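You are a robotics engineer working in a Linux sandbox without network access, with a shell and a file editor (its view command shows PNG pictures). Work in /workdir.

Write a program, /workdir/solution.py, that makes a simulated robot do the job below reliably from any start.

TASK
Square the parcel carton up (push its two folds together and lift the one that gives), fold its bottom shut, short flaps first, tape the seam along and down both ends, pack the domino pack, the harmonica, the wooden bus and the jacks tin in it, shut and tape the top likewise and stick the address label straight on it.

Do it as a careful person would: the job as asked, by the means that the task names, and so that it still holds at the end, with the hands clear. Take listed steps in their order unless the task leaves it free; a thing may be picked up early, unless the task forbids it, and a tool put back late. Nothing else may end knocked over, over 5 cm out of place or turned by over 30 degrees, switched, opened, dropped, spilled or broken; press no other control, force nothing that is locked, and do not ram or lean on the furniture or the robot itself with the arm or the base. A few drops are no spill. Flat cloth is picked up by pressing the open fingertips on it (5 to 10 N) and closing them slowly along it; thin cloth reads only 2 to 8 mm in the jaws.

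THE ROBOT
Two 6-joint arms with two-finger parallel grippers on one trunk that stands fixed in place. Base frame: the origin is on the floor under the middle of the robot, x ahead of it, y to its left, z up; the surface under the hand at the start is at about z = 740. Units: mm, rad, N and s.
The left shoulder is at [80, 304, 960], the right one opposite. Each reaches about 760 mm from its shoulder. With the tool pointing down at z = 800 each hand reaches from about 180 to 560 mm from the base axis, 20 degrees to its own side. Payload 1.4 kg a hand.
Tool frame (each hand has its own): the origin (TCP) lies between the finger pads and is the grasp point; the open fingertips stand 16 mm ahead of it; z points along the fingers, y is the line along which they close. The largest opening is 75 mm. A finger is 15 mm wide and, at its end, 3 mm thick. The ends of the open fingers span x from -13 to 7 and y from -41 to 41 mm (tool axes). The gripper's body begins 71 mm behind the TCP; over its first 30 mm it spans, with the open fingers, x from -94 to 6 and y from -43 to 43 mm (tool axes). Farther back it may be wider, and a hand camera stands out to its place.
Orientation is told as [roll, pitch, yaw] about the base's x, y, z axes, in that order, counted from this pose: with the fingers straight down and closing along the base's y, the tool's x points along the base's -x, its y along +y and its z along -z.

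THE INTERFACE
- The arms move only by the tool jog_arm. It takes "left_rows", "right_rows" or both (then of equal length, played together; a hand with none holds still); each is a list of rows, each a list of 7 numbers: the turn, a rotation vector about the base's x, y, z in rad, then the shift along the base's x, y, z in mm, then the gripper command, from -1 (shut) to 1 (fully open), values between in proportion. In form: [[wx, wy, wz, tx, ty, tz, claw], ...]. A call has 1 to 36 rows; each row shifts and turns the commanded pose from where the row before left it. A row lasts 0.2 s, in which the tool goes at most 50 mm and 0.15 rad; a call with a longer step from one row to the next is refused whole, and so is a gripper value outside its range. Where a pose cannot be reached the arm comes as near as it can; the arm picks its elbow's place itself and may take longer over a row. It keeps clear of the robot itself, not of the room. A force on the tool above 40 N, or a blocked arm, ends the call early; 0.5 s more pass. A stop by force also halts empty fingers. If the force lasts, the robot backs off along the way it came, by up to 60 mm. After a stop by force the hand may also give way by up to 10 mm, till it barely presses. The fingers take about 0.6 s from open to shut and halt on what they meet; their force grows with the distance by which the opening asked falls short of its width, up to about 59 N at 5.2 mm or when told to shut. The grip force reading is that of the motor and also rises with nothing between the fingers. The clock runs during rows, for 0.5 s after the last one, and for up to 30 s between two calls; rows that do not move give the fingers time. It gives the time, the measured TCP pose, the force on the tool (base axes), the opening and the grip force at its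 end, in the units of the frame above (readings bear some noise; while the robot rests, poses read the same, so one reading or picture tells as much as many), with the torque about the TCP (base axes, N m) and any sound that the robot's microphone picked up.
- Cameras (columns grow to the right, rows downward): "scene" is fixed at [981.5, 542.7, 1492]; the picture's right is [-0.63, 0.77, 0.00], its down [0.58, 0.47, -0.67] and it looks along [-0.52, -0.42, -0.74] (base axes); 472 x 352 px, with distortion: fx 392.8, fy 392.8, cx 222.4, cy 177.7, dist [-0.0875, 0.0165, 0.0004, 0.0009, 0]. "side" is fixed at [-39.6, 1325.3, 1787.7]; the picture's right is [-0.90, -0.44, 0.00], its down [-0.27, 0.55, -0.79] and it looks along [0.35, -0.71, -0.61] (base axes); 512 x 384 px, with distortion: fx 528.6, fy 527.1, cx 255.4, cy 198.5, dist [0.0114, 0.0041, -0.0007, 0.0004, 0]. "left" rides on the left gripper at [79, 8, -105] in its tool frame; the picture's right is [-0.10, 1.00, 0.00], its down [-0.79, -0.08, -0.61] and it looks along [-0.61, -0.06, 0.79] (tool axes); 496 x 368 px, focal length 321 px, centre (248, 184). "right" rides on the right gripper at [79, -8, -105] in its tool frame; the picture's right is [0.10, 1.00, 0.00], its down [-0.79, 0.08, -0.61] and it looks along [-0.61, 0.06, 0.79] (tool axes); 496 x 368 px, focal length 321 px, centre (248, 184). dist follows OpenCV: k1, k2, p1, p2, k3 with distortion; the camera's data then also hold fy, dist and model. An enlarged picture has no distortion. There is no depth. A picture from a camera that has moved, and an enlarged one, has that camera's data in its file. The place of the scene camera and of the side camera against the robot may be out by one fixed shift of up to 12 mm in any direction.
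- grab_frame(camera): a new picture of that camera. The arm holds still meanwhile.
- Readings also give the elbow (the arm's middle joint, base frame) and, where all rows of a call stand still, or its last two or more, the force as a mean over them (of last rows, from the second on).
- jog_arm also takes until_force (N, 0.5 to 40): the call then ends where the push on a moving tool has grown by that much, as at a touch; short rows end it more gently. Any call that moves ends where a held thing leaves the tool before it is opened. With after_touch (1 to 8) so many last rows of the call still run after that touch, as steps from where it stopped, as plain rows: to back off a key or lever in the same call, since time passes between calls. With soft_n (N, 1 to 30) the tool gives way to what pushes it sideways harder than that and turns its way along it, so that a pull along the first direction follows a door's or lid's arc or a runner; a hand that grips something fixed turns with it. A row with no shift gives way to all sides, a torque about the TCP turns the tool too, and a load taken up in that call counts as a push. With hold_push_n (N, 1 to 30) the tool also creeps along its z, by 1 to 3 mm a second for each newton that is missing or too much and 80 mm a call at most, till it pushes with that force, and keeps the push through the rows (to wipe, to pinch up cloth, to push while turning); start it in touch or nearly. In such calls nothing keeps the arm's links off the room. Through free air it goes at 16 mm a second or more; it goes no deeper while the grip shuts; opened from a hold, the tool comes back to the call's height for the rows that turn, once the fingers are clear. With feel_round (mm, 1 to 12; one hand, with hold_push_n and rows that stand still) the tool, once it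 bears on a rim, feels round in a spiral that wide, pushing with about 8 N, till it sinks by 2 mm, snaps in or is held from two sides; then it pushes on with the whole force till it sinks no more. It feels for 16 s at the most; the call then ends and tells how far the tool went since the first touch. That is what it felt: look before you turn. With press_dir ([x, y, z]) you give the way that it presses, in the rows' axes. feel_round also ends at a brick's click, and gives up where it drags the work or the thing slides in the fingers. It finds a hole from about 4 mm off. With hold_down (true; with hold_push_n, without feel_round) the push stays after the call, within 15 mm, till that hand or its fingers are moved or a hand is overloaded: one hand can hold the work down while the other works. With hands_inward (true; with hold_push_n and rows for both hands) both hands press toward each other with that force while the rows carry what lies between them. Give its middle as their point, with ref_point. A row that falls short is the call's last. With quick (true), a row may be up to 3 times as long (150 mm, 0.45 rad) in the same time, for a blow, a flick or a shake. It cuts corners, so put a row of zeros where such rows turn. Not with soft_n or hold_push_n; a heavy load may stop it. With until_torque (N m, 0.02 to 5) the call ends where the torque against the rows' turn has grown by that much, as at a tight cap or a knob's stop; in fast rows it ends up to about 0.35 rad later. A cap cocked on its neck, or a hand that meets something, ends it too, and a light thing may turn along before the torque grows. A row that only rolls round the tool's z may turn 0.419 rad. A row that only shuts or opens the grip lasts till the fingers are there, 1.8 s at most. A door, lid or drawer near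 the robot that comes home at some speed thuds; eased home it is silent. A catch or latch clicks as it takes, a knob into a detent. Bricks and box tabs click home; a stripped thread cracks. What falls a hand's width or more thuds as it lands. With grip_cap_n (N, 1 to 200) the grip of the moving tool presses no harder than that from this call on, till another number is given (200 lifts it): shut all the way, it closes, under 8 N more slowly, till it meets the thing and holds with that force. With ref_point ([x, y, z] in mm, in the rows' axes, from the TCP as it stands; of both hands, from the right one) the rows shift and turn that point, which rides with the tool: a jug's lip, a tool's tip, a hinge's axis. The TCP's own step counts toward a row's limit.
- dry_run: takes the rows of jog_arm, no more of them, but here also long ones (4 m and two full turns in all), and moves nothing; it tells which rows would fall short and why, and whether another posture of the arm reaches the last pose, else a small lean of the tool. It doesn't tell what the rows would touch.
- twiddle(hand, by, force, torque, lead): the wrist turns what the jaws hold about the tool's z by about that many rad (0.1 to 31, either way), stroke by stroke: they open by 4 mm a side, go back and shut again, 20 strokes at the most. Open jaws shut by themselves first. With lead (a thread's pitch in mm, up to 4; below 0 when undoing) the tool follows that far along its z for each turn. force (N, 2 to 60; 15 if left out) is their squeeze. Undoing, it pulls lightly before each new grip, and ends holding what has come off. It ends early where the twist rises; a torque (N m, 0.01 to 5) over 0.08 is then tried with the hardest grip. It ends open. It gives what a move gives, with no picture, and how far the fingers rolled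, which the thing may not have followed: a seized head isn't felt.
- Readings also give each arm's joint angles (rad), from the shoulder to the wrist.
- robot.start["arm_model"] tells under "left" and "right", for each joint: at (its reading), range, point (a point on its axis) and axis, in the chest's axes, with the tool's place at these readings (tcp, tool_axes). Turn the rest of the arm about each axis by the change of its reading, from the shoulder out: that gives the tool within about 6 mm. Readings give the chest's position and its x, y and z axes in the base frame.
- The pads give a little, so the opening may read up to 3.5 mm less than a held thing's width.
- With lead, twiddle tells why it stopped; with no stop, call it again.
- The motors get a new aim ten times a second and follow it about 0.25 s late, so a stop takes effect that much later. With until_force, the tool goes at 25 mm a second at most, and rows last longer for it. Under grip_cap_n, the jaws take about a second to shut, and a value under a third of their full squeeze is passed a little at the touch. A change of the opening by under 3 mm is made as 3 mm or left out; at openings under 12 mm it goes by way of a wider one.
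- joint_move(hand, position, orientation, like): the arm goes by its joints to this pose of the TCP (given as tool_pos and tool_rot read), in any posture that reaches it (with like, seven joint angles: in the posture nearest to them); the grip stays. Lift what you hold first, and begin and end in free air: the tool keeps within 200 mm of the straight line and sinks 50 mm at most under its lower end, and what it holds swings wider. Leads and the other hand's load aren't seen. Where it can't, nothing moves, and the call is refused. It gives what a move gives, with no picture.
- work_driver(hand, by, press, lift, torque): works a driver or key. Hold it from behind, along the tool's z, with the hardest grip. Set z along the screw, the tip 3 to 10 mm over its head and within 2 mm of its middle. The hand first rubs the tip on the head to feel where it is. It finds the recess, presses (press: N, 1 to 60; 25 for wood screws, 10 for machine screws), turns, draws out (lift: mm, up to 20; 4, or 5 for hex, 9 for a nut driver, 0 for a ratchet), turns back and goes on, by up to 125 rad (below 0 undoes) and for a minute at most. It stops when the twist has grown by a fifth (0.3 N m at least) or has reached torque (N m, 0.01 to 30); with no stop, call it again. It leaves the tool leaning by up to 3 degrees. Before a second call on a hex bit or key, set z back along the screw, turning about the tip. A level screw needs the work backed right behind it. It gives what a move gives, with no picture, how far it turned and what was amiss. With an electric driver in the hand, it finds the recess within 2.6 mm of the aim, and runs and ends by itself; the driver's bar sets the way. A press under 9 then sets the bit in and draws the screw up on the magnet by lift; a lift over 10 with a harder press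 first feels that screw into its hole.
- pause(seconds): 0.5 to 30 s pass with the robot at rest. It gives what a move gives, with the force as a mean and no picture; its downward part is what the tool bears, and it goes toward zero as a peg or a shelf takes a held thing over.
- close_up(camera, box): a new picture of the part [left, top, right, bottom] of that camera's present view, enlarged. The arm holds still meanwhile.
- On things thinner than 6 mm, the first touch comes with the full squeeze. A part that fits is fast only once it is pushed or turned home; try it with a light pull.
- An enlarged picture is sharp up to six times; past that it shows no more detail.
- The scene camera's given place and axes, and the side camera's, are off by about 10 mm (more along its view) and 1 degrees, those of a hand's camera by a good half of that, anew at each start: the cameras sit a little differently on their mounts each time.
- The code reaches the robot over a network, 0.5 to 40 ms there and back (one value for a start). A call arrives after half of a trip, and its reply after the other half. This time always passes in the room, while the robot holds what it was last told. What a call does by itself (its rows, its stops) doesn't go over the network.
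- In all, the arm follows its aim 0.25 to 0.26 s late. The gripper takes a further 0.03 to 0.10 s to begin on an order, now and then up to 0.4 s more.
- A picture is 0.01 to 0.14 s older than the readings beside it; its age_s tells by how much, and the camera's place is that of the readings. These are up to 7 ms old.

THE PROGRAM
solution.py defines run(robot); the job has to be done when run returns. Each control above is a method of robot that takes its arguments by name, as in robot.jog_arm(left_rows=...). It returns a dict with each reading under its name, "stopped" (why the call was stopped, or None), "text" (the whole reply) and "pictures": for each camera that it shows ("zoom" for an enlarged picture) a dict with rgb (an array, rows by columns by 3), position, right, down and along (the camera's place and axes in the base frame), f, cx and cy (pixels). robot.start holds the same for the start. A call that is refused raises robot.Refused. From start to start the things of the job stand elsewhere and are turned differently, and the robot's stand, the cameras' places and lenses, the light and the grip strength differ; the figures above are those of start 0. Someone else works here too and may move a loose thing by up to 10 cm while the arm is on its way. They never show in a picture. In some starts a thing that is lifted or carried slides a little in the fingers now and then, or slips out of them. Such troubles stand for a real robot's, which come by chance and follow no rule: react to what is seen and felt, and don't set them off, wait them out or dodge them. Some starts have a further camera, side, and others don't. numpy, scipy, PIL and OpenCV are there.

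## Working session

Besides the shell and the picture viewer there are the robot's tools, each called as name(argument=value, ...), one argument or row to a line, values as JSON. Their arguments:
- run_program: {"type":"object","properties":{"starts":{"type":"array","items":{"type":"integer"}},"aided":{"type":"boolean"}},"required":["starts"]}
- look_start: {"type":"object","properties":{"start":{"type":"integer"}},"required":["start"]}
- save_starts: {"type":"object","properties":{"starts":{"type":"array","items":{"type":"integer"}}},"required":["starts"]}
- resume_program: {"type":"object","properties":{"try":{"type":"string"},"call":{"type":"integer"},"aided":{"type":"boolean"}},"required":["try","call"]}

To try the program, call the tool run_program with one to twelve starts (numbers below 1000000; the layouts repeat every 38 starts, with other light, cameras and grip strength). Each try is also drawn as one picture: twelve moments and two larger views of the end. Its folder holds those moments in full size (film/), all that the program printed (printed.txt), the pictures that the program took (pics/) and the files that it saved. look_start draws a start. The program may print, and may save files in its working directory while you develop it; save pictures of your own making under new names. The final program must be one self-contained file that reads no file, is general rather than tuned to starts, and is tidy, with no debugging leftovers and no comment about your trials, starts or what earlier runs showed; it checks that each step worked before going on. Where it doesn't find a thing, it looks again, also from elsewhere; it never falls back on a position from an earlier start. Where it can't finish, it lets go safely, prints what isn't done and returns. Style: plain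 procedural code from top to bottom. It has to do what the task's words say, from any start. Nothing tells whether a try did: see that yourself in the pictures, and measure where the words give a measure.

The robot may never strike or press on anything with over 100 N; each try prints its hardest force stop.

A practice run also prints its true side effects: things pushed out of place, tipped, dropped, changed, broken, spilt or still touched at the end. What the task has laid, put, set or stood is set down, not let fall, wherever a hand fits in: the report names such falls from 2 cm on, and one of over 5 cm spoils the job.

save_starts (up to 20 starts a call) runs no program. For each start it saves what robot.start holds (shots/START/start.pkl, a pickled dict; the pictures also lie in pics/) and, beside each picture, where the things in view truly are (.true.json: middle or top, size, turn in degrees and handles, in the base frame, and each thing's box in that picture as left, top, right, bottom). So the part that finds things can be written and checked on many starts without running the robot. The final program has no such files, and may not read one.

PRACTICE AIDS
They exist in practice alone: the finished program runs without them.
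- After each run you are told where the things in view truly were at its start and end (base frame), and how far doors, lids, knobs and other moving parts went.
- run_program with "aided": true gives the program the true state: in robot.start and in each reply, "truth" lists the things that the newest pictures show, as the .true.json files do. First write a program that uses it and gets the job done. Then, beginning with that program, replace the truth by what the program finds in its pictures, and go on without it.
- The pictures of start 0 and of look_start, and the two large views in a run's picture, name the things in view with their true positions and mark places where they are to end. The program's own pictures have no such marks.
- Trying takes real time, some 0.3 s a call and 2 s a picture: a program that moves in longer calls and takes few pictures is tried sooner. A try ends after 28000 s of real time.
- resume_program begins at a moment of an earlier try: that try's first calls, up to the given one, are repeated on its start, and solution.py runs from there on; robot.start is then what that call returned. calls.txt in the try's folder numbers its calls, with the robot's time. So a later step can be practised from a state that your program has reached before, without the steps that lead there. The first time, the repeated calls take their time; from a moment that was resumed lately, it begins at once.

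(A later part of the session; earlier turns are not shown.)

run_program(
  starts=[76,77,79,80,81,82,85,86,87,89,90,91],
  aided=true,
)

```text
start 76: the program ran to its end; ended at 596 s after 205 calls; force stops 0; side effects: none; picture: runs/094_start76/film.png
truly, at the start (base frame, mm): parcel carton middle [517.0, 148.0, 751.0], turned -89.0 degrees; domino pack middle [355.0, 418.0, 763.0], turned 24.0 degrees; parcel carton inside top [477.0, 148.0, 827.0], turned -89.0 degrees; harmonica middle [328.0, 251.0, 757.0], turned 107.0 degrees; wooden bus middle [631.0, -331.0, 764.0], turned 180.0 degrees; jacks tin middle [474.0, 353.0, 763.0], turned -79.0 degrees; address label middle [582.0, 384.0, 824.0], turned -89.0 degrees; parcel carton back bottom flap middle [435.0, -3.0, 760.0], turned to 0.0 degrees (shut 90.0, open 0.0); parcel carton right bottom flap middle [439.0, -38.0, 753.0], turned to -0.0 degrees (shut 90.0, open 0.0); parcel carton left bottom flap middle [437.0, 182.0, 757.0], turned to 0.0 degrees (shut 90.0, open 0.0); parcel carton front bottom flap middle [433.0, 147.0, 751.0], turned to 0.0 degrees (shut 90.0, open 0.0); parcel carton back wall middle [519.0, -2.0, 760.0], turned to 178.0 degrees (shut 90.0, open 0.0); parcel carton left wall middle [517.0, 183.0, 757.0], turned to 2.0 degrees (shut 90.0, open 0.0); packing board middle [518.0, 73.0, 744.0], turned -89.0 degrees; label feeder middle [615.0, 384.0, 786.0], turned -89.0 degrees; red tape gun middle [505.0, -228.0, 778.0], turned 3.0 degrees
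truly, at the end (base frame, mm): parcel carton middle [278.0, 11.0, 861.0], turned -162.0 degrees; domino pack middle [356.0, 418.0, 763.0], turned 24.0 degrees; harmonica middle [444.0, 462.0, 759.0], turned 115.0 degrees; wooden bus middle [631.0, -331.0, 764.0], turned 180.0 degrees; jacks tin middle [475.0, 353.0, 763.0], turned -79.0 degrees; address label middle [582.0, 384.0, 824.0], turned -89.0 degrees; parcel carton back bottom flap middle [295.0, -109.0, 934.0], turned to 53.3 degrees (shut 90.0, open 0.0); parcel carton right bottom flap middle [221.0, -87.0, 891.0], turned to 93.6 degrees (shut 90.0, open 0.0); parcel carton front bottom flap middle [274.0, -18.0, 930.0], turned to 53.2 degrees (shut 90.0, open 0.0); parcel carton back wall middle [316.0, -138.0, 868.0], turned to 92.6 degrees (shut 90.0, open 0.0); parcel carton right wall middle [192.0, -97.0, 845.0], turned to 87.4 degrees (shut 90.0, open 0.0); parcel carton left bottom flap middle [359.0, -40.0, 916.0], turned to 93.2 degrees (shut 90.0, open 0.0); parcel carton left wall middle [402.0, -30.0, 884.0], turned to 87.4 degrees (shut 90.0, open 0.0); parcel carton back top flap middle [332.0, -138.0, 786.0], turned to -0.5 degrees (shut 90.0, open 0.0); parcel carton right top flap middle [206.0, -97.0, 767.0], turned to 0.0 degrees (shut 90.0, open 0.0); parcel carton front top flap middle [293.0, 10.0, 779.0], turned to 1.1 degrees (shut 90.0, open 0.0)
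truly, parts that move: parcel carton back bottom flap turns from 90 (shut) to 0 (open) degrees: 0 at the start, -6.4 to 90.4 on the way, 53.3 at the end; parcel carton right bottom flap turns from 90 (shut) to 0 (open) degrees: -0 at the start, -0 to 156.7 on the way, 93.6 at the end; parcel carton left bottom flap turns from 90 (shut) to 0 (open) degrees: 0 at the start, -0.9 to 156.1 on the way, 93.2 at the end; parcel carton front bottom flap turns from 90 (shut) to 0 (open) degrees: 0 at the start, -0.7 to 90.4 on the way, 53.2 at the end; parcel carton back wall turns from 90 (shut) to 0 (open) degrees: 178 at the start, 48.1 to 178 on the way, 92.6 at the end; parcel carton left wall turns from 90 (shut) to 0 (open) degrees: 2 at the start, 2 to 131.9 on the way, 87.4 at the end; parcel carton left top flap turns from 90 (shut) to 0 (open) degrees: 0 at the start, 0 to 0 on the way, -0 at the end; parcel carton front top flap turns from 90 (shut) to 0 (open) degrees: 0 at the start, 0 to 4.9 on the way, 1.1 at the end
[166] Could not tape the bottom: the tape has not taken hold
[183] Could not tape the bottom: the ends of the seam are out of reach
[193] Could not tape the bottom: the ends of the seam are out of reach
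FAILED tape the bottom

start 77: the program ran to its end; ended at 1362 s after 467 calls; force stops 0; side effects: none; picture: runs/094_start77/film.png
truly, at the start (base frame, mm): parcel carton middle [412.0, 153.0, 751.0], turned -90.0 degrees; domino pack middle [276.0, 484.0, 763.0], turned -69.0 degrees; parcel carton inside top [372.0, 153.0, 827.0], turned -90.0 degrees; harmonica middle [267.0, 301.0, 759.0], turned 162.0 degrees; wooden bus middle [389.0, -360.0, 764.0], turned -149.0 degrees; jacks tin middle [372.0, 358.0, 763.0], turned -80.0 degrees; address label middle [480.0, 388.0, 824.0], turned -90.0 degrees; red tape gun middle [395.0, -223.0, 778.0], turned 2.0 degrees; parcel carton left bottom flap middle [332.0, 188.0, 757.0], turned to 0.0 degrees (shut 90.0, open 0.0); parcel carton front bottom flap middle [328.0, 153.0, 751.0], turned to 0.0 degrees (shut 90.0, open 0.0); parcel carton left wall middle [412.0, 188.0, 757.0], turned to 2.0 degrees (shut 90.0, open 0.0); label feeder middle [513.0, 388.0, 786.0], turned -90.0 degrees; parcel carton left top flap middle [492.0, 188.0, 757.0], turned to 0.0 degrees (shut 90.0, open 0.0); parcel carton right bottom flap middle [332.0, -32.0, 753.0], turned to -0.0 degrees (shut 90.0, open 0.0); parcel carton right wall middle [412.0, -32.0, 753.0], turned to 2.0 degrees (shut 90.0, open 0.0); parcel carton front top flap middle [496.0, 153.0, 751.0], turned to 0.0 degrees (shut 90.0, open 0.0)
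truly, at the end (base frame, mm): parcel carton middle [388.0, 16.0, 796.0], turned 22.0 degrees; domino pack middle [421.0, -54.0, 770.0], turned -157.0 degrees; parcel carton inside top [417.0, -55.0, 757.0], turned 22.0 degrees; harmonica middle [438.0, -97.0, 766.0], turned -158.0 degrees; jacks tin middle [424.0, -52.0, 798.0], turned -180.0 degrees; address label middle [410.0, -29.0, 844.0], turned -70.0 degrees; label feeder middle [513.0, 388.0, 786.0], turned -90.0 degrees; red tape gun middle [403.0, -220.0, 778.0], turned 1.0 degrees; parcel carton left top flap middle [350.0, -80.0, 836.0], turned to 93.3 degrees (shut 90.0, open 0.0); parcel carton back top flap middle [437.0, -89.0, 842.0], turned to 90.3 degrees (shut 90.0, open 0.0); parcel carton back wall middle [451.0, -124.0, 796.0], turned to 92.5 degrees (shut 90.0, open 0.0); parcel carton left wall middle [316.0, -96.0, 796.0], turned to 87.5 degrees (shut 90.0, open 0.0); teal painting shirt middle [381.0, 679.0, 772.0], its own corners (two of the hem, then the upper outer ends) [[296.0, 665.0, 742.0], [373.0, 683.0, 741.0], [429.0, 581.0, 741.0], [324.0, 753.0, 741.0]], the middle of its top edge [471.0, 652.0, 742.0], 20% lying open; parcel carton front top flap middle [402.0, -19.0, 842.0], turned to 90.4 degrees (shut 90.0, open 0.0); parcel carton left bottom flap middle [350.0, -80.0, 754.0], turned to 89.7 degrees (shut 90.0, open 0.0); packing board middle [412.0, 78.0, 744.0], turned -90.0 degrees
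truly, parts that move: parcel carton left bottom flap turns from 90 (shut) to 0 (open) degrees: 0 at the start, 0 to 155.3 on the way, 89.7 at the end; parcel carton front bottom flap turns from 90 (shut) to 0 (open) degrees: 0 at the start, -0.8 to 90.4 on the way, 90 at the end; parcel carton left wall turns from 90 (shut) to 0 (open) degrees: 2 at the start, 2 to 130.3 on the way, 87.5 at the end; parcel carton left top flap turns from 90 (shut) to 0 (open) degrees: 0 at the start, 0 to 156.1 on the way, 93.3 at the end; parcel carton right bottom flap turns from 90 (shut) to 0 (open) degrees: -0 at the start, -0.2 to 156.3 on the way, 89.9 at the end; parcel carton right wall turns from 90 (shut) to 0 (open) degrees: 2 at the start, 2 to 130.3 on the way, 87.5 at the end; parcel carton front top flap turns from 90 (shut) to 0 (open) degrees: 0 at the start, 0 to 90.4 on the way, 90.4 at the end; parcel carton right top flap turns from 90 (shut) to 0 (open) degrees: -0 at the start, -0 to 156.2 on the way, 93.1 at the end
[81] Could not raise the fold: the fold has not stayed up
[465] The label lies 1 degrees off the seam's line.

start 79: the program ran to its end; ended at 1005 s after 370 calls; force stops 0; side effects: none; picture: runs/094_start79/film.png
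truly, at the start (base frame, mm): parcel carton middle [507.0, 69.0, 751.0], turned -90.0 degrees; domino pack middle [392.0, 302.0, 763.0], turned 100.0 degrees; parcel carton inside top [467.0, 69.0, 827.0], turned -90.0 degrees; harmonica middle [346.0, 144.0, 759.0], turned 88.0 degrees; wooden bus middle [552.0, -423.0, 764.0], turned 152.0 degrees; jacks tin middle [472.0, 321.0, 763.0], turned 72.0 degrees; address label middle [577.0, 303.0, 824.0], turned -90.0 degrees; parcel carton back bottom flap middle [422.0, -80.0, 760.0], turned to 0.0 degrees (shut 90.0, open 0.0); parcel carton left bottom flap middle [427.0, 105.0, 757.0], turned to 0.0 degrees (shut 90.0, open 0.0); parcel carton right bottom flap middle [425.0, -115.0, 753.0], turned to -0.0 degrees (shut 90.0, open 0.0); parcel carton front bottom flap middle [423.0, 70.0, 751.0], turned to 0.0 degrees (shut 90.0, open 0.0); parcel carton left wall middle [507.0, 104.0, 757.0], turned to 2.0 degrees (shut 90.0, open 0.0); parcel carton back wall middle [505.0, -81.0, 760.0], turned to 178.0 degrees (shut 90.0, open 0.0); packing board middle [506.0, -6.0, 744.0], turned -90.0 degrees; parcel carton right wall middle [505.0, -116.0, 753.0], turned to 2.0 degrees (shut 90.0, open 0.0); label feeder middle [610.0, 303.0, 786.0], turned -90.0 degrees
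truly, at the end (base frame, mm): parcel carton middle [389.0, 123.0, 796.0], turned 0.0 degrees; domino pack middle [392.0, 302.0, 763.0], turned 100.0 degrees; parcel carton inside top [389.0, 46.0, 757.0], turned 0.0 degrees; harmonica middle [401.0, -8.0, 766.0], turned 3.0 degrees; wooden bus middle [552.0, -423.0, 764.0], turned 152.0 degrees; jacks tin middle [472.0, 321.0, 763.0], turned 72.0 degrees; address label middle [577.0, 303.0, 824.0], turned -90.0 degrees; parcel carton back top flap middle [395.0, -31.0, 880.0], turned to -0.4 degrees (shut 90.0, open 0.0); parcel carton front top flap middle [389.0, 123.0, 880.0], turned to -0.0 degrees (shut 90.0, open 0.0); parcel carton left top flap middle [281.0, 46.0, 876.0], turned to 1.0 degrees (shut 90.0, open 0.0); parcel carton back wall middle [395.0, -31.0, 796.0], turned to 92.5 degrees (shut 90.0, open 0.0); parcel carton right top flap middle [505.0, 46.0, 876.0], turned to -1.3 degrees (shut 90.0, open 0.0); parcel carton left wall middle [280.0, 46.0, 796.0], turned to 87.5 degrees (shut 90.0, open 0.0); parcel carton left bottom flap middle [318.0, 47.0, 755.0], turned to 90.0 degrees (shut 90.0, open 0.0); parcel carton back bottom flap middle [395.0, 7.0, 751.0], turned to 90.3 degrees (shut 90.0, open 0.0); parcel carton front bottom flap middle [389.0, 84.0, 751.0], turned to 90.3 degrees (shut 90.0, open 0.0)
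truly, parts that move: parcel carton back bottom flap turns from 90 (shut) to 0 (open) degrees: 0 at the start, -5.2 to 90.4 on the way, 90.3 at the end; parcel carton left bottom flap turns from 90 (shut) to 0 (open) degrees: 0 at the start, -0.5 to 156.4 on the way, 90 at the end; parcel carton right bottom flap turns from 90 (shut) to 0 (open) degrees: -0 at the start, -0.2 to 155.5 on the way, 90 at the end; parcel carton front bottom flap turns from 90 (shut) to 0 (open) degrees: 0 at the start, -0.7 to 90.4 on the way, 90.3 at the end; parcel carton left wall turns from 90 (shut) to 0 (open) degrees: 2 at the start, 2 to 130 on the way, 87.5 at the end; parcel carton back wall turns from 90 (shut) to 0 (open) degrees: 178 at the start, 50 to 178 on the way, 92.5 at the end; parcel carton right wall turns from 90 (shut) to 0 (open) degrees: 2 at the start, 2 to 130 on the way, 87.5 at the end; parcel carton left top flap turns from 90 (shut) to 0 (open) degrees: 0 at the start, 0 to 1 on the way, 1 at the end
[151] Could not tape the bottom: stopped in row 5 (right hand): the held thing left the tool; the commanded pose is now the measured one
[151] Could not free the left hand: 1.0026666666666664 is not a number from -1 to 1
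[152] The gun has slipped from the fingers.
[154] Could not free the left hand: 1.0026666666666664 is not a number from -1 to 1
[277] Could not pack the wooden bus: the wooden bus cannot be taken
[318] Could not pack the wooden bus: the wooden bus cannot be taken
[359] Could not pack the wooden bus: the wooden bus cannot be taken
FAILED pack the wooden bus

start 80: the program ran to its end; ended at 1191 s after 407 calls; force stops 0; side effects: none; picture: runs/094_start80/film.png
truly, at the start (base frame, mm): parcel carton middle [455.0, 105.0, 751.0], turned -90.0 degrees; domino pack middle [312.0, 396.0, 763.0], turned -157.0 degrees; parcel carton inside top [415.0, 105.0, 827.0], turned -90.0 degrees; harmonica middle [306.0, 283.0, 759.0], turned 11.0 degrees; wooden bus middle [540.0, -407.0, 764.0], turned -173.0 degrees; jacks tin middle [515.0, 456.0, 763.0], turned -170.0 degrees; address label middle [523.0, 340.0, 824.0], turned -90.0 degrees; parcel carton back bottom flap middle [371.0, -45.0, 760.0], turned to 0.0 degrees (shut 90.0, open 0.0); parcel carton front bottom flap middle [371.0, 105.0, 751.0], turned to 0.0 degrees (shut 90.0, open 0.0); parcel carton back wall middle [455.0, -45.0, 760.0], turned to 178.0 degrees (shut 90.0, open 0.0); parcel carton left bottom flap middle [375.0, 140.0, 757.0], turned to 0.0 degrees (shut 90.0, open 0.0); packing board middle [455.0, 30.0, 744.0], turned -90.0 degrees; parcel carton left wall middle [455.0, 140.0, 757.0], turned to 2.0 degrees (shut 90.0, open 0.0); teal painting shirt middle [431.0, 629.0, 772.0], its own corners (two of the hem, then the upper outer ends) [[346.0, 615.0, 742.0], [423.0, 633.0, 741.0], [479.0, 531.0, 741.0], [374.0, 703.0, 741.0]], the middle of its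 top edge [521.0, 602.0, 742.0], 20% lying open; parcel carton back top flap middle [539.0, -45.0, 760.0], turned to 0.0 degrees (shut 90.0, open 0.0); parcel carton right top flap middle [535.0, -80.0, 753.0], turned to -0.0 degrees (shut 90.0, open 0.0)
truly, at the end (base frame, mm): parcel carton middle [427.0, -34.0, 796.0], turned 19.0 degrees; parcel carton inside top [453.0, -106.0, 757.0], turned 19.0 degrees; harmonica middle [474.0, -155.0, 766.0], turned 21.0 degrees; wooden bus middle [438.0, -61.0, 767.0], turned -160.0 degrees; jacks tin middle [459.0, -106.0, 798.0], turned 171.0 degrees; address label middle [445.0, -79.0, 844.0], turned -75.0 degrees; red tape gun middle [446.0, -268.0, 778.0], turned 2.0 degrees; parcel carton left top flap middle [386.0, -128.0, 837.0], turned to 91.0 degrees (shut 90.0, open 0.0); parcel carton back top flap middle [472.0, -140.0, 842.0], turned to 90.3 degrees (shut 90.0, open 0.0); label feeder middle [556.0, 340.0, 786.0], turned -90.0 degrees; parcel carton left wall middle [350.0, -142.0, 796.0], turned to 87.4 degrees (shut 90.0, open 0.0); parcel carton back wall middle [484.0, -176.0, 796.0], turned to 92.6 degrees (shut 90.0, open 0.0); teal painting shirt middle [431.0, 629.0, 772.0], its own corners (two of the hem, then the upper outer ends) [[346.0, 615.0, 742.0], [423.0, 633.0, 741.0], [479.0, 531.0, 741.0], [374.0, 703.0, 741.0]], the middle of its top edge [521.0, 602.0, 742.0], 20% lying open; parcel carton front top flap middle [440.0, -70.0, 842.0], turned to 90.3 degrees (shut 90.0, open 0.0); parcel carton left bottom flap middle [386.0, -128.0, 754.0], turned to 89.7 degrees (shut 90.0, open 0.0); parcel carton back bottom flap middle [472.0, -140.0, 751.0], turned to 90.0 degrees (shut 90.0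, open 0.0)
truly, parts that move: parcel carton back bottom flap turns from 90 (shut) to 0 (open) degrees: 0 at the start, -4.6 to 90.4 on the way, 90 at the end; parcel carton front bottom flap turns from 90 (shut) to 0 (open) degrees: 0 at the start, -0.6 to 90.4 on the way, 90 at the end; parcel carton back wall turns from 90 (shut) to 0 (open) degrees: 178 at the start, 48.7 to 178 on the way, 92.6 at the end; parcel carton left bottom flap turns from 90 (shut) to 0 (open) degrees: 0 at the start, -0.7 to 155.2 on the way, 89.7 at the end; parcel carton left wall turns from 90 (shut) to 0 (open) degrees: 2 at the start, 2 to 131.3 on the way, 87.4 at the end; parcel carton back top flap turns from 90 (shut) to 0 (open) degrees: 0 at the start, -2.3 to 90.4 on the way, 90.3 at the end; parcel carton right top flap turns from 90 (shut) to 0 (open) degrees: -0 at the start, -0 to 155.6 on the way, 92.7 at the end; parcel carton left top flap turns from 90 (shut) to 0 (open) degrees: 0 at the start, 0 to 152.7 on the way, 91 at the end
[405] The label lies 4 degrees off the seam's line.

start 81: the program ran to its end; ended at 1277 s after 444 calls; force stops 0; side effects: none; picture: runs/094_start81/film.png
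truly, at the start (base frame, mm): parcel carton middle [488.0, 112.0, 751.0], turned -90.0 degrees; domino pack middle [385.0, 457.0, 763.0], turned -143.0 degrees; parcel carton inside top [449.0, 112.0, 827.0], turned -90.0 degrees; harmonica middle [343.0, 212.0, 759.0], turned 91.0 degrees; wooden bus middle [558.0, -385.0, 764.0], turned -26.0 degrees; jacks tin middle [478.0, 343.0, 763.0], turned 20.0 degrees; address label middle [556.0, 347.0, 824.0], turned -90.0 degrees; parcel carton back bottom flap middle [405.0, -38.0, 760.0], turned to 0.0 degrees (shut 90.0, open 0.0); parcel carton left bottom flap middle [408.0, 147.0, 757.0], turned to 0.0 degrees (shut 90.0, open 0.0); parcel carton front bottom flap middle [404.0, 112.0, 751.0], turned to 0.0 degrees (shut 90.0, open 0.0); parcel carton left wall middle [488.0, 147.0, 757.0], turned to 2.0 degrees (shut 90.0, open 0.0); parcel carton back wall middle [489.0, -38.0, 760.0], turned to 178.0 degrees (shut 90.0, open 0.0); label feeder middle [589.0, 347.0, 786.0], turned -90.0 degrees; packing board middle [488.0, 37.0, 744.0], turned -90.0 degrees; parcel carton left top flap middle [568.0, 147.0, 757.0], turned to 0.0 degrees (shut 90.0, open 0.0); red tape gun middle [473.0, -264.0, 778.0], turned 2.0 degrees
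truly, at the end (base frame, mm): parcel carton middle [393.0, 0.0, 796.0], turned 25.0 degrees; domino pack middle [435.0, -67.0, 770.0], turned -154.0 degrees; parcel carton inside top [425.0, -69.0, 757.0], turned 25.0 degrees; harmonica middle [449.0, -106.0, 766.0], turned 24.0 degrees; wooden bus middle [410.0, -28.0, 767.0], turned 27.0 degrees; jacks tin middle [438.0, -64.0, 798.0], turned 45.0 degrees; address label middle [418.0, -41.0, 844.0], turned -71.0 degrees; red tape gun middle [486.0, -259.0, 778.0], turned 1.0 degrees; parcel carton left top flap middle [360.0, -98.0, 837.0], turned to 92.4 degrees (shut 90.0, open 0.0); parcel carton back top flap middle [447.0, -102.0, 842.0], turned to 90.3 degrees (shut 90.0, open 0.0); parcel carton left wall middle [326.0, -115.0, 796.0], turned to 87.5 degrees (shut 90.0, open 0.0); label feeder middle [589.0, 347.0, 786.0], turned -90.0 degrees; parcel carton back wall middle [463.0, -136.0, 796.0], turned to 92.5 degrees (shut 90.0, open 0.0); teal painting shirt middle [481.0, 629.0, 772.0], its own corners (two of the hem, then the upper outer ends) [[396.0, 615.0, 742.0], [473.0, 633.0, 741.0], [529.0, 531.0, 741.0], [424.0, 703.0, 741.0]], the middle of its top edge [571.0, 602.0, 742.0], 20% lying open; parcel carton front top flap middle [409.0, -34.0, 842.0], turned to 90.4 degrees (shut 90.0, open 0.0); parcel carton left bottom flap middle [360.0, -98.0, 754.0], turned to 89.7 degrees (shut 90.0, open 0.0)
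truly, parts that move: parcel carton back bottom flap turns from 90 (shut) to 0 (open) degrees: 0 at the start, -5.1 to 90.5 on the way, 90 at the end; parcel carton left bottom flap turns from 90 (shut) to 0 (open) degrees: 0 at the start, -1.1 to 156.1 on the way, 89.7 at the end; parcel carton front bottom flap turns from 90 (shut) to 0 (open) degrees: 0 at the start, -0.7 to 90.4 on the way, 90 at the end; parcel carton left wall turns from 90 (shut) to 0 (open) degrees: 2 at the start, 2 to 131.3 on the way, 87.5 at the end; parcel carton back wall turns from 90 (shut) to 0 (open) degrees: 178 at the start, 48.7 to 178 on the way, 92.5 at the end; parcel carton left top flap turns from 90 (shut) to 0 (open) degrees: 0 at the start, 0 to 155 on the way, 92.4 at the end; parcel carton front top flap turns from 90 (shut) to 0 (open) degrees: 0 at the start, 0 to 90.4 on the way, 90.4 at the end; parcel carton right bottom flap turns from 90 (shut) to 0 (open) degrees: -0 at the start, -0.3 to 155.8 on the way, 89.7 at the end
[442] The label lies 4 degrees off the seam's line.

start 82: the program ran to its end; ended at 1246 s after 433 calls; force stops 0; side effects: none; picture: runs/094_start82/film.png
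truly, at the start (base frame, mm): parcel carton middle [510.0, 103.0, 751.0], turned -89.0 degrees; domino pack middle [319.0, 341.0, 761.0], turned -89.0 degrees; parcel carton inside top [471.0, 102.0, 827.0], turned -89.0 degrees; harmonica middle [435.0, 293.0, 759.0], turned 67.0 degrees; wooden bus middle [640.0, -388.0, 764.0], turned 170.0 degrees; jacks tin middle [488.0, 468.0, 763.0], turned -95.0 degrees; address label middle [575.0, 338.0, 824.0], turned -89.0 degrees; parcel carton back bottom flap middle [429.0, -48.0, 760.0], turned to 0.0 degrees (shut 90.0, open 0.0); parcel carton right bottom flap middle [433.0, -83.0, 753.0], turned to -0.0 degrees (shut 90.0, open 0.0); parcel carton front bottom flap middle [427.0, 101.0, 751.0], turned to 0.0 degrees (shut 90.0, open 0.0); parcel carton left bottom flap middle [430.0, 137.0, 757.0], turned to 0.0 degrees (shut 90.0, open 0.0); parcel carton back wall middle [512.0, -47.0, 760.0], turned to 178.0 degrees (shut 90.0, open 0.0); parcel carton right wall middle [513.0, -83.0, 753.0], turned to 2.0 degrees (shut 90.0, open 0.0); packing board middle [511.0, 28.0, 744.0], turned -89.0 degrees; parcel carton left wall middle [510.0, 138.0, 757.0], turned to 2.0 degrees (shut 90.0, open 0.0); label feeder middle [608.0, 339.0, 786.0], turned -89.0 degrees
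truly, at the end (base frame, mm): parcel carton middle [412.0, -8.0, 796.0], turned 23.0 degrees; domino pack middle [455.0, -78.0, 769.0], turned -155.0 degrees; parcel carton inside top [442.0, -79.0, 757.0], turned 23.0 degrees; harmonica middle [471.0, -124.0, 766.0], turned 26.0 degrees; wooden bus middle [429.0, -37.0, 767.0], turned -152.0 degrees; jacks tin middle [453.0, -77.0, 797.0], turned -118.0 degrees; address label middle [435.0, -54.0, 844.0], turned -67.0 degrees; parcel carton left top flap middle [377.0, -105.0, 836.0], turned to 93.5 degrees (shut 90.0, open 0.0); red tape gun middle [508.0, -270.0, 778.0], turned 2.0 degrees; parcel carton left wall middle [343.0, -122.0, 796.0], turned to 87.4 degrees (shut 90.0, open 0.0); parcel carton back top flap middle [464.0, -112.0, 842.0], turned to 90.3 degrees (shut 90.0, open 0.0); parcel carton back wall middle [479.0, -147.0, 796.0], turned to 92.6 degrees (shut 90.0, open 0.0); label feeder middle [609.0, 339.0, 786.0], turned -89.0 degrees; teal painting shirt middle [481.0, 629.0, 772.0], its own corners (two of the hem, then the upper outer ends) [[396.0, 615.0, 742.0], [473.0, 633.0, 741.0], [529.0, 531.0, 741.0], [424.0, 703.0, 741.0]], the middle of its top edge [571.0, 602.0, 742.0], 20% lying open; parcel carton front top flap middle [427.0, -43.0, 842.0], turned to 90.4 degrees (shut 90.0, open 0.0); parcel carton left bottom flap middle [377.0, -105.0, 754.0], turned to 89.7 degrees (shut 90.0, open 0.0)
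truly, parts that move: parcel carton back bottom flap turns from 90 (shut) to 0 (open) degrees: 0 at the start, -4.3 to 90.4 on the way, 90 at the end; parcel carton right bottom flap turns from 90 (shut) to 0 (open) degrees: -0 at the start, -0.3 to 156 on the way, 89.7 at the end; parcel carton front bottom flap turns from 90 (shut) to 0 (open) degrees: 0 at the start, -1.5 to 90.4 on the way, 90 at the end; parcel carton left bottom flap turns from 90 (shut) to 0 (open) degrees: 0 at the start, -1.4 to 153.8 on the way, 89.7 at the end; parcel carton back wall turns from 90 (shut) to 0 (open) degrees: 178 at the start, 47.3 to 178 on the way, 92.6 at the end; parcel carton right wall turns from 90 (shut) to 0 (open) degrees: 2 at the start, 2 to 132.7 on the way, 87.4 at the end; parcel carton left wall turns from 90 (shut) to 0 (open) degrees: 2 at the start, 2 to 132.7 on the way, 87.4 at the end; parcel carton left top flap turns from 90 (shut) to 0 (open) degrees: 0 at the start, 0 to 156.5 on the way, 93.5 at the end
[431] The label lies 0 degrees off the seam's line.

start 85: the program ran to its end; ended at 1229 s after 421 calls; force stops 0; side effects: none; picture: runs/094_start85/film.png
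truly, at the start (base frame, mm): parcel carton middle [500.0, -9.0, 751.0], turned -91.0 degrees; domino pack middle [440.0, 317.0, 763.0], turned -3.0 degrees; parcel carton inside top [460.0, -8.0, 827.0], turned -91.0 degrees; harmonica middle [316.0, 110.0, 758.0], turned -104.0 degrees; wooden bus middle [420.0, -513.0, 764.0], turned -133.0 degrees; jacks tin middle [462.0, 240.0, 763.0], turned -103.0 degrees; address label middle [571.0, 225.0, 824.0], turned -91.0 degrees; parcel carton back bottom flap middle [414.0, -157.0, 760.0], turned to 0.0 degrees (shut 90.0, open 0.0); parcel carton front bottom flap middle [416.0, -8.0, 751.0], turned to 0.0 degrees (shut 90.0, open 0.0); parcel carton left bottom flap middle [421.0, 27.0, 757.0], turned to 0.0 degrees (shut 90.0, open 0.0); parcel carton back wall middle [498.0, -159.0, 760.0], turned to 178.0 degrees (shut 90.0, open 0.0); packing board middle [499.0, -84.0, 744.0], turned -91.0 degrees; parcel carton left wall middle [501.0, 26.0, 757.0], turned to 2.0 degrees (shut 90.0, open 0.0); teal painting shirt middle [481.0, 529.0, 772.0], its own corners (two of the hem, then the upper outer ends) [[396.0, 515.0, 742.0], [473.0, 533.0, 741.0], [529.0, 431.0, 741.0], [424.0, 603.0, 741.0]], the middle of its top edge [571.0, 502.0, 742.0], 20% lying open; parcel carton back top flap middle [582.0, -160.0, 760.0], turned to 0.0 degrees (shut 90.0, open 0.0); parcel carton front top flap middle [584.0, -10.0, 751.0], turned to 0.0 degrees (shut 90.0, open 0.0)
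truly, at the end (base frame, mm): parcel carton middle [410.0, -14.0, 796.0], turned 22.0 degrees; domino pack middle [449.0, -84.0, 770.0], turned 23.0 degrees; parcel carton inside top [438.0, -85.0, 757.0], turned 22.0 degrees; harmonica middle [465.0, -131.0, 766.0], turned -158.0 degrees; wooden bus middle [427.0, -43.0, 767.0], turned -156.0 degrees; jacks tin middle [451.0, -84.0, 798.0], turned 33.0 degrees; address label middle [429.0, -59.0, 844.0], turned -69.0 degrees; red tape gun middle [489.0, -388.0, 778.0], turned 1.0 degrees; parcel carton left top flap middle [372.0, -110.0, 836.0], turned to 93.1 degrees (shut 90.0, open 0.0); teal painting shirt middle [481.0, 529.0, 772.0], its own corners (two of the hem, then the upper outer ends) [[396.0, 515.0, 742.0], [473.0, 533.0, 741.0], [529.0, 431.0, 741.0], [424.0, 603.0, 741.0]], the middle of its top edge [571.0, 502.0, 742.0], 20% lying open; parcel carton back top flap middle [458.0, -118.0, 842.0], turned to 90.3 degrees (shut 90.0, open 0.0); parcel carton left wall middle [337.0, -126.0, 796.0], turned to 87.5 degrees (shut 90.0, open 0.0); parcel carton back wall middle [473.0, -154.0, 796.0], turned to 92.5 degrees (shut 90.0, open 0.0); parcel carton front top flap middle [424.0, -49.0, 842.0], turned to 90.4 degrees (shut 90.0, open 0.0); parcel carton left bottom flap middle [372.0, -110.0, 754.0], turned to 89.7 degrees (shut 90.0, open 0.0); label feeder middle [605.0, 225.0, 786.0], turned -91.0 degrees
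truly, parts that move: parcel carton back bottom flap turns from 90 (shut) to 0 (open) degrees: 0 at the start, -5.1 to 90.5 on the way, 90 at the end; parcel carton front bottom flap turns from 90 (shut) to 0 (open) degrees: 0 at the start, -0.9 to 90.4 on the way, 90 at the end; parcel carton left bottom flap turns from 90 (shut) to 0 (open) degrees: 0 at the start, -0.4 to 156.1 on the way, 89.7 at the end; parcel carton back wall turns from 90 (shut) to 0 (open) degrees: 178 at the start, 49.3 to 178 on the way, 92.5 at the end; parcel carton left wall turns from 90 (shut) to 0 (open) degrees: 2 at the start, 2 to 130.7 on the way, 87.5 at the end; parcel carton back top flap turns from 90 (shut) to 0 (open) degrees: 0 at the start, -1.1 to 90.4 on the way, 90.3 at the end; parcel carton front top flap turns from 90 (shut) to 0 (open) degrees: 0 at the start, 0 to 90.4 on the way, 90.4 at the end; parcel carton left top flap turns from 90 (shut) to 0 (open) degrees: 0 at the start, 0 to 156.1 on the way, 93.1 at the end
[419] The label lies 1 degrees off the seam's line.

start 86: the program ran to its end; ended at 1225 s after 446 calls; force stops 0; side effects: none; picture: runs/094_start86/film.png
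truly, at the start (base frame, mm): parcel carton middle [469.0, 159.0, 751.0], turned -91.0 degrees; domino pack middle [303.0, 492.0, 763.0], turned 61.0 degrees; parcel carton inside top [429.0, 159.0, 827.0], turned -91.0 degrees; harmonica middle [391.0, 325.0, 759.0], turned 157.0 degrees; wooden bus middle [463.0, -359.0, 764.0], turned -174.0 degrees; jacks tin middle [430.0, 410.0, 763.0], turned -53.0 degrees; address label middle [541.0, 392.0, 824.0], turned -91.0 degrees; parcel carton back bottom flap middle [382.0, 10.0, 760.0], turned to 0.0 degrees (shut 90.0, open 0.0); parcel carton right bottom flap middle [385.0, -25.0, 753.0], turned to -0.0 degrees (shut 90.0, open 0.0); parcel carton left bottom flap middle [389.0, 195.0, 757.0], turned to 0.0 degrees (shut 90.0, open 0.0); parcel carton back wall middle [466.0, 9.0, 760.0], turned to 178.0 degrees (shut 90.0, open 0.0); parcel carton front bottom flap middle [385.0, 160.0, 751.0], turned to 0.0 degrees (shut 90.0, open 0.0); parcel carton right wall middle [465.0, -27.0, 753.0], turned to 2.0 degrees (shut 90.0, open 0.0); packing board middle [467.0, 84.0, 744.0], turned -91.0 degrees; parcel carton left wall middle [469.0, 194.0, 757.0], turned to 2.0 degrees (shut 90.0, open 0.0); parcel carton back top flap middle [550.0, 7.0, 760.0], turned to 0.0 degrees (shut 90.0, open 0.0)
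truly, at the end (base frame, mm): parcel carton middle [390.0, 19.0, 796.0], turned 23.0 degrees; domino pack middle [425.0, -55.0, 770.0], turned 22.0 degrees; parcel carton inside top [420.0, -52.0, 757.0], turned 23.0 degrees; harmonica middle [447.0, -98.0, 766.0], turned -157.0 degrees; wooden bus middle [403.0, -10.0, 767.0], turned -156.0 degrees; jacks tin middle [433.0, -49.0, 798.0], turned -167.0 degrees; address label middle [542.0, 392.0, 824.0], turned -91.0 degrees; parcel carton front top flap middle [402.0, -9.0, 865.0], turned to 53.3 degrees (shut 90.0, open 0.0); parcel carton back top flap middle [444.0, -92.0, 865.0], turned to 53.3 degrees (shut 90.0, open 0.0); parcel carton left top flap middle [354.0, -78.0, 836.0], turned to 92.9 degrees (shut 90.0, open 0.0); parcel carton left wall middle [320.0, -94.0, 796.0], turned to 87.4 degrees (shut 90.0, open 0.0); parcel carton back wall middle [456.0, -120.0, 796.0], turned to 92.6 degrees (shut 90.0, open 0.0); parcel carton right top flap middle [491.0, -23.0, 836.0], turned to 92.7 degrees (shut 90.0, open 0.0); red tape gun middle [463.0, -196.0, 778.0], turned -1.0 degrees; parcel carton left bottom flap middle [354.0, -78.0, 754.0], turned to 89.7 degrees (shut 90.0, open 0.0); parcel carton front bottom flap middle [405.0, -16.0, 751.0], turned to 90.0 degrees (shut 90.0, open 0.0)
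truly, parts that move: parcel carton back bottom flap turns from 90 (shut) to 0 (open) degrees: 0 at the start, -6.2 to 90.5 on the way, 90 at the end; parcel carton right bottom flap turns from 90 (shut) to 0 (open) degrees: -0 at the start, -0.4 to 156.4 on the way, 89.7 at the end; parcel carton left bottom flap turns from 90 (shut) to 0 (open) degrees: 0 at the start, -0.5 to 155.9 on the way, 89.7 at the end; parcel carton back wall turns from 90 (shut) to 0 (open) degrees: 178 at the start, 49.2 to 178 on the way, 92.6 at the end; parcel carton front bottom flap turns from 90 (shut) to 0 (open) degrees: 0 at the start, -0.8 to 90.4 on the way, 90 at the end; parcel carton right wall turns from 90 (shut) to 0 (open) degrees: 2 at the start, 2 to 130.8 on the way, 87.4 at the end; parcel carton left wall turns from 90 (shut) to 0 (open) degrees: 2 at the start, 2 to 130.8 on the way, 87.4 at the end; parcel carton back top flap turns from 90 (shut) to 0 (open) degrees: 0 at the start, -2.7 to 90.4 on the way, 53.3 at the end
[148] Could not tape the bottom: the tape gun does not lie well in the fingers
[369] Could not tape the top: the tape gun does not lie well in the fingers
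[399] Could not tape the top: the tape gun does not lie well in the fingers
[429] Could not tape the top: the tape gun does not lie well in the fingers
FAILED tape the top

start 87: the program ran to its end; ended at 1236 s after 428 calls; force stops 0; side effects: none; picture: runs/094_start87/film.png
truly, at the start (base frame, mm): parcel carton middle [455.0, -6.0, 751.0], turned -90.0 degrees; domino pack middle [316.0, 325.0, 763.0], turned -35.0 degrees; parcel carton inside top [415.0, -6.0, 827.0], turned -90.0 degrees; harmonica middle [343.0, 178.0, 759.0], turned -120.0 degrees; wooden bus middle [423.0, -512.0, 764.0], turned -56.0 degrees; jacks tin middle [431.0, 232.0, 763.0], turned 55.0 degrees; address label middle [523.0, 229.0, 824.0], turned -90.0 degrees; parcel carton back bottom flap middle [371.0, -156.0, 760.0], turned to 0.0 degrees (shut 90.0, open 0.0); parcel carton front bottom flap middle [371.0, -6.0, 751.0], turned to 0.0 degrees (shut 90.0, open 0.0); parcel carton back wall middle [455.0, -156.0, 760.0], turned to 178.0 degrees (shut 90.0, open 0.0); parcel carton left bottom flap middle [375.0, 29.0, 757.0], turned to 0.0 degrees (shut 90.0, open 0.0); packing board middle [455.0, -81.0, 744.0], turned -90.0 degrees; label feeder middle [556.0, 229.0, 786.0], turned -90.0 degrees; parcel carton left wall middle [455.0, 29.0, 757.0], turned to 2.0 degrees (shut 90.0, open 0.0); parcel carton back top flap middle [539.0, -156.0, 760.0], turned to 0.0 degrees (shut 90.0, open 0.0); parcel carton front top flap middle [539.0, -6.0, 751.0], turned to 0.0 degrees (shut 90.0, open 0.0)
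truly, at the end (base frame, mm): parcel carton middle [401.0, -10.0, 796.0], turned 21.0 degrees; parcel carton inside top [429.0, -82.0, 757.0], turned 21.0 degrees; harmonica middle [456.0, -127.0, 766.0], turned -158.0 degrees; wooden bus middle [416.0, -38.0, 767.0], turned 23.0 degrees; jacks tin middle [439.0, -81.0, 798.0], turned -168.0 degrees; address label middle [421.0, -54.0, 844.0], turned -67.0 degrees; red tape gun middle [452.0, -384.0, 778.0], turned 1.0 degrees; teal painting shirt middle [431.0, 529.0, 772.0], its own corners (two of the hem, then the upper outer ends) [[346.0, 515.0, 742.0], [423.0, 533.0, 741.0], [479.0, 431.0, 741.0], [374.0, 603.0, 741.0]], the middle of its top edge [521.0, 502.0, 742.0], 20% lying open; parcel carton left top flap middle [362.0, -106.0, 838.0], turned to 90.8 degrees (shut 90.0, open 0.0); parcel carton back top flap middle [449.0, -116.0, 842.0], turned to 90.3 degrees (shut 90.0, open 0.0); parcel carton left wall middle [327.0, -121.0, 796.0], turned to 87.4 degrees (shut 90.0, open 0.0); parcel carton back wall middle [462.0, -151.0, 796.0], turned to 92.6 degrees (shut 90.0, open 0.0); label feeder middle [556.0, 229.0, 786.0], turned -90.0 degrees; parcel carton front top flap middle [415.0, -46.0, 842.0], turned to 90.3 degrees (shut 90.0, open 0.0); parcel carton left bottom flap middle [362.0, -106.0, 754.0], turned to 89.7 degrees (shut 90.0, open 0.0); parcel carton back bottom flap middle [449.0, -116.0, 751.0], turned to 90.0 degrees (shut 90.0, open 0.0)
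truly, parts that move: parcel carton back bottom flap turns from 90 (shut) to 0 (open) degrees: 0 at the start, -5.4 to 90.5 on the way, 90 at the end; parcel carton front bottom flap turns from 90 (shut) to 0 (open) degrees: 0 at the start, -0.7 to 90.4 on the way, 90 at the end; parcel carton back wall turns from 90 (shut) to 0 (open) degrees: 178 at the start, 49.1 to 178 on the way, 92.6 at the end; parcel carton left bottom flap turns from 90 (shut) to 0 (open) degrees: 0 at the start, -1.5 to 156.2 on the way, 89.7 at the end; parcel carton left wall turns from 90 (shut) to 0 (open) degrees: 2 at the start, 2 to 130.9 on the way, 87.4 at the end; parcel carton back top flap turns from 90 (shut) to 0 (open) degrees: 0 at the start, -1.3 to 90.4 on the way, 90.3 at the end; parcel carton front top flap turns from 90 (shut) to 0 (open) degrees: 0 at the start, -0.1 to 90.4 on the way, 90.3 at the end; parcel carton left top flap turns from 90 (shut) to 0 (open) degrees: 0 at the start, 0 to 152.4 on the way, 90.8 at the end
[250] Could not pack the jacks tin: stopped in row 4 (left hand): the held thing left the tool; the commanded pose is now the measured o
[251] The jacks tin has slipped from the fingers.
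[426] The label lies 1 degrees off the seam's line.

start 89: the program ran to its end; ended at 1256 s after 433 calls; force stops 0; side effects: none; picture: runs/094_start89/film.png
truly, at the start (base frame, mm): parcel carton middle [505.0, 105.0, 751.0], turned -90.0 degrees; domino pack middle [317.0, 369.0, 761.0], turned 93.0 degrees; parcel carton inside top [465.0, 105.0, 827.0], turned -90.0 degrees; harmonica middle [385.0, 315.0, 759.0], turned -93.0 degrees; wooden bus middle [629.0, -393.0, 764.0], turned -156.0 degrees; jacks tin middle [452.0, 352.0, 763.0], turned 172.0 degrees; address label middle [573.0, 340.0, 824.0], turned -90.0 degrees; parcel carton back bottom flap middle [421.0, -45.0, 760.0], turned to 0.0 degrees (shut 90.0, open 0.0); parcel carton left bottom flap middle [425.0, 140.0, 757.0], turned to 0.0 degrees (shut 90.0, open 0.0); parcel carton front bottom flap middle [421.0, 105.0, 751.0], turned to 0.0 degrees (shut 90.0, open 0.0); parcel carton back wall middle [505.0, -45.0, 760.0], turned to 178.0 degrees (shut 90.0, open 0.0); parcel carton left wall middle [505.0, 140.0, 757.0], turned to 2.0 degrees (shut 90.0, open 0.0); packing board middle [505.0, 30.0, 744.0], turned -90.0 degrees; parcel carton left top flap middle [585.0, 140.0, 757.0], turned to 0.0 degrees (shut 90.0, open 0.0); red tape gun middle [489.0, -271.0, 778.0], turned 2.0 degrees; parcel carton back top flap middle [589.0, -45.0, 760.0], turned to 0.0 degrees (shut 90.0, open 0.0)
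truly, at the end (base frame, mm): parcel carton middle [405.0, -7.0, 796.0], turned 23.0 degrees; domino pack middle [447.0, -77.0, 770.0], turned 24.0 degrees; parcel carton inside top [435.0, -77.0, 757.0], turned 23.0 degrees; harmonica middle [461.0, -118.0, 766.0], turned -156.0 degrees; wooden bus middle [420.0, -33.0, 767.0], turned -152.0 degrees; jacks tin middle [440.0, -78.0, 798.0], turned 84.0 degrees; address label middle [427.0, -49.0, 844.0], turned -70.0 degrees; parcel carton left top flap middle [370.0, -104.0, 837.0], turned to 91.5 degrees (shut 90.0, open 0.0); red tape gun middle [498.0, -271.0, 778.0], turned 0.0 degrees; parcel carton back top flap middle [457.0, -110.0, 842.0], turned to 90.3 degrees (shut 90.0, open 0.0); parcel carton left wall middle [336.0, -120.0, 796.0], turned to 87.4 degrees (shut 90.0, open 0.0); parcel carton back wall middle [472.0, -145.0, 796.0], turned to 92.6 degrees (shut 90.0, open 0.0); label feeder middle [606.0, 340.0, 786.0], turned -90.0 degrees; teal painting shirt middle [481.0, 629.0, 772.0], its own corners (two of the hem, then the upper outer ends) [[396.0, 615.0, 742.0], [473.0, 633.0, 741.0], [529.0, 531.0, 741.0], [424.0, 703.0, 741.0]], the middle of its top edge [571.0, 602.0, 742.0], 20% lying open; parcel carton front top flap middle [420.0, -42.0, 842.0], turned to 90.3 degrees (shut 90.0, open 0.0); parcel carton left bottom flap middle [370.0, -104.0, 754.0], turned to 89.7 degrees (shut 90.0, open 0.0)
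truly, parts that move: parcel carton back bottom flap turns from 90 (shut) to 0 (open) degrees: 0 at the start, -5.3 to 90.5 on the way, 90 at the end; parcel carton left bottom flap turns from 90 (shut) to 0 (open) degrees: 0 at the start, -0.6 to 155.7 on the way, 89.7 at the end; parcel carton front bottom flap turns from 90 (shut) to 0 (open) degrees: 0 at the start, -0.5 to 90.4 on the way, 90 at the end; parcel carton back wall turns from 90 (shut) to 0 (open) degrees: 178 at the start, 48.4 to 178 on the way, 92.6 at the end; parcel carton left wall turns from 90 (shut) to 0 (open) degrees: 2 at the start, 2 to 131.6 on the way, 87.4 at the end; parcel carton left top flap turns from 90 (shut) to 0 (open) degrees: 0 at the start, 0 to 153.5 on the way, 91.5 at the end; parcel carton back top flap turns from 90 (shut) to 0 (open) degrees: 0 at the start, -1.4 to 90.4 on the way, 90.3 at the end; parcel carton right top flap turns from 90 (shut) to 0 (open) degrees: -0 at the start, -0 to 155.3 on the way, 92.7 at the end
[431] The label lies 4 degrees off the seam's line.

start 90: the program ran to its end; ended at 883 s after 323 calls; force stops 3, the hardest at 56 N; side effects: none; picture: runs/094_start90/film.png
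truly, at the start (base frame, mm): parcel carton middle [353.0, 120.0, 751.0], turned -91.0 degrees; domino pack middle [242.0, 479.0, 763.0], turned -151.0 degrees; parcel carton inside top [313.0, 121.0, 827.0], turned -91.0 degrees; harmonica middle [219.0, 308.0, 759.0], turned -77.0 degrees; wooden bus middle [288.0, -402.0, 764.0], turned 35.0 degrees; jacks tin middle [335.0, 373.0, 763.0], turned -4.0 degrees; address label middle [426.0, 354.0, 824.0], turned -91.0 degrees; parcel carton back bottom flap middle [266.0, -28.0, 760.0], turned to 0.0 degrees (shut 90.0, open 0.0); parcel carton back wall middle [349.0, -30.0, 760.0], turned to 178.0 degrees (shut 90.0, open 0.0); packing board middle [351.0, 45.0, 744.0], turned -91.0 degrees; parcel carton front bottom flap middle [269.0, 122.0, 751.0], turned to 0.0 degrees (shut 90.0, open 0.0); parcel carton left bottom flap middle [274.0, 157.0, 757.0], turned to 0.0 degrees (shut 90.0, open 0.0); parcel carton left wall middle [354.0, 155.0, 757.0], turned to 2.0 degrees (shut 90.0, open 0.0); parcel carton back top flap middle [433.0, -32.0, 760.0], turned to 0.0 degrees (shut 90.0, open 0.0); label feeder middle [459.0, 353.0, 786.0], turned -91.0 degrees; parcel carton front top flap middle [437.0, 118.0, 751.0], turned to 0.0 degrees (shut 90.0, open 0.0)
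truly, at the end (base frame, mm): parcel carton middle [375.0, 63.0, 796.0], turned 20.0 degrees; domino pack middle [406.0, -9.0, 770.0], turned -160.0 degrees; parcel carton inside top [402.0, -9.0, 757.0], turned 20.0 degrees; harmonica middle [424.0, -55.0, 766.0], turned 20.0 degrees; wooden bus middle [385.0, 32.0, 768.0], turned 23.0 degrees; jacks tin middle [335.0, 373.0, 763.0], turned -4.0 degrees; address label middle [427.0, 356.0, 824.0], turned -92.0 degrees; parcel carton front top flap middle [376.0, 62.0, 880.0], turned to 1.5 degrees (shut 90.0, open 0.0); parcel carton left top flap middle [301.0, -46.0, 876.0], turned to 1.2 degrees (shut 90.0, open 0.0); parcel carton back top flap middle [434.0, -78.0, 880.0], turned to 1.5 degrees (shut 90.0, open 0.0); parcel carton right top flap middle [510.0, 31.0, 876.0], turned to -0.0 degrees (shut 90.0, open 0.0); parcel carton left wall middle [300.0, -47.0, 796.0], turned to 87.5 degrees (shut 90.0, open 0.0); parcel carton back wall middle [435.0, -79.0, 796.0], turned to 92.5 degrees (shut 90.0, open 0.0); red tape gun middle [373.0, -253.0, 778.0], turned -1.0 degrees; packing board middle [351.0, 45.0, 744.0], turned -91.0 degrees; parcel carton left bottom flap middle [335.0, -32.0, 755.0], turned to 90.0 degrees (shut 90.0, open 0.0)
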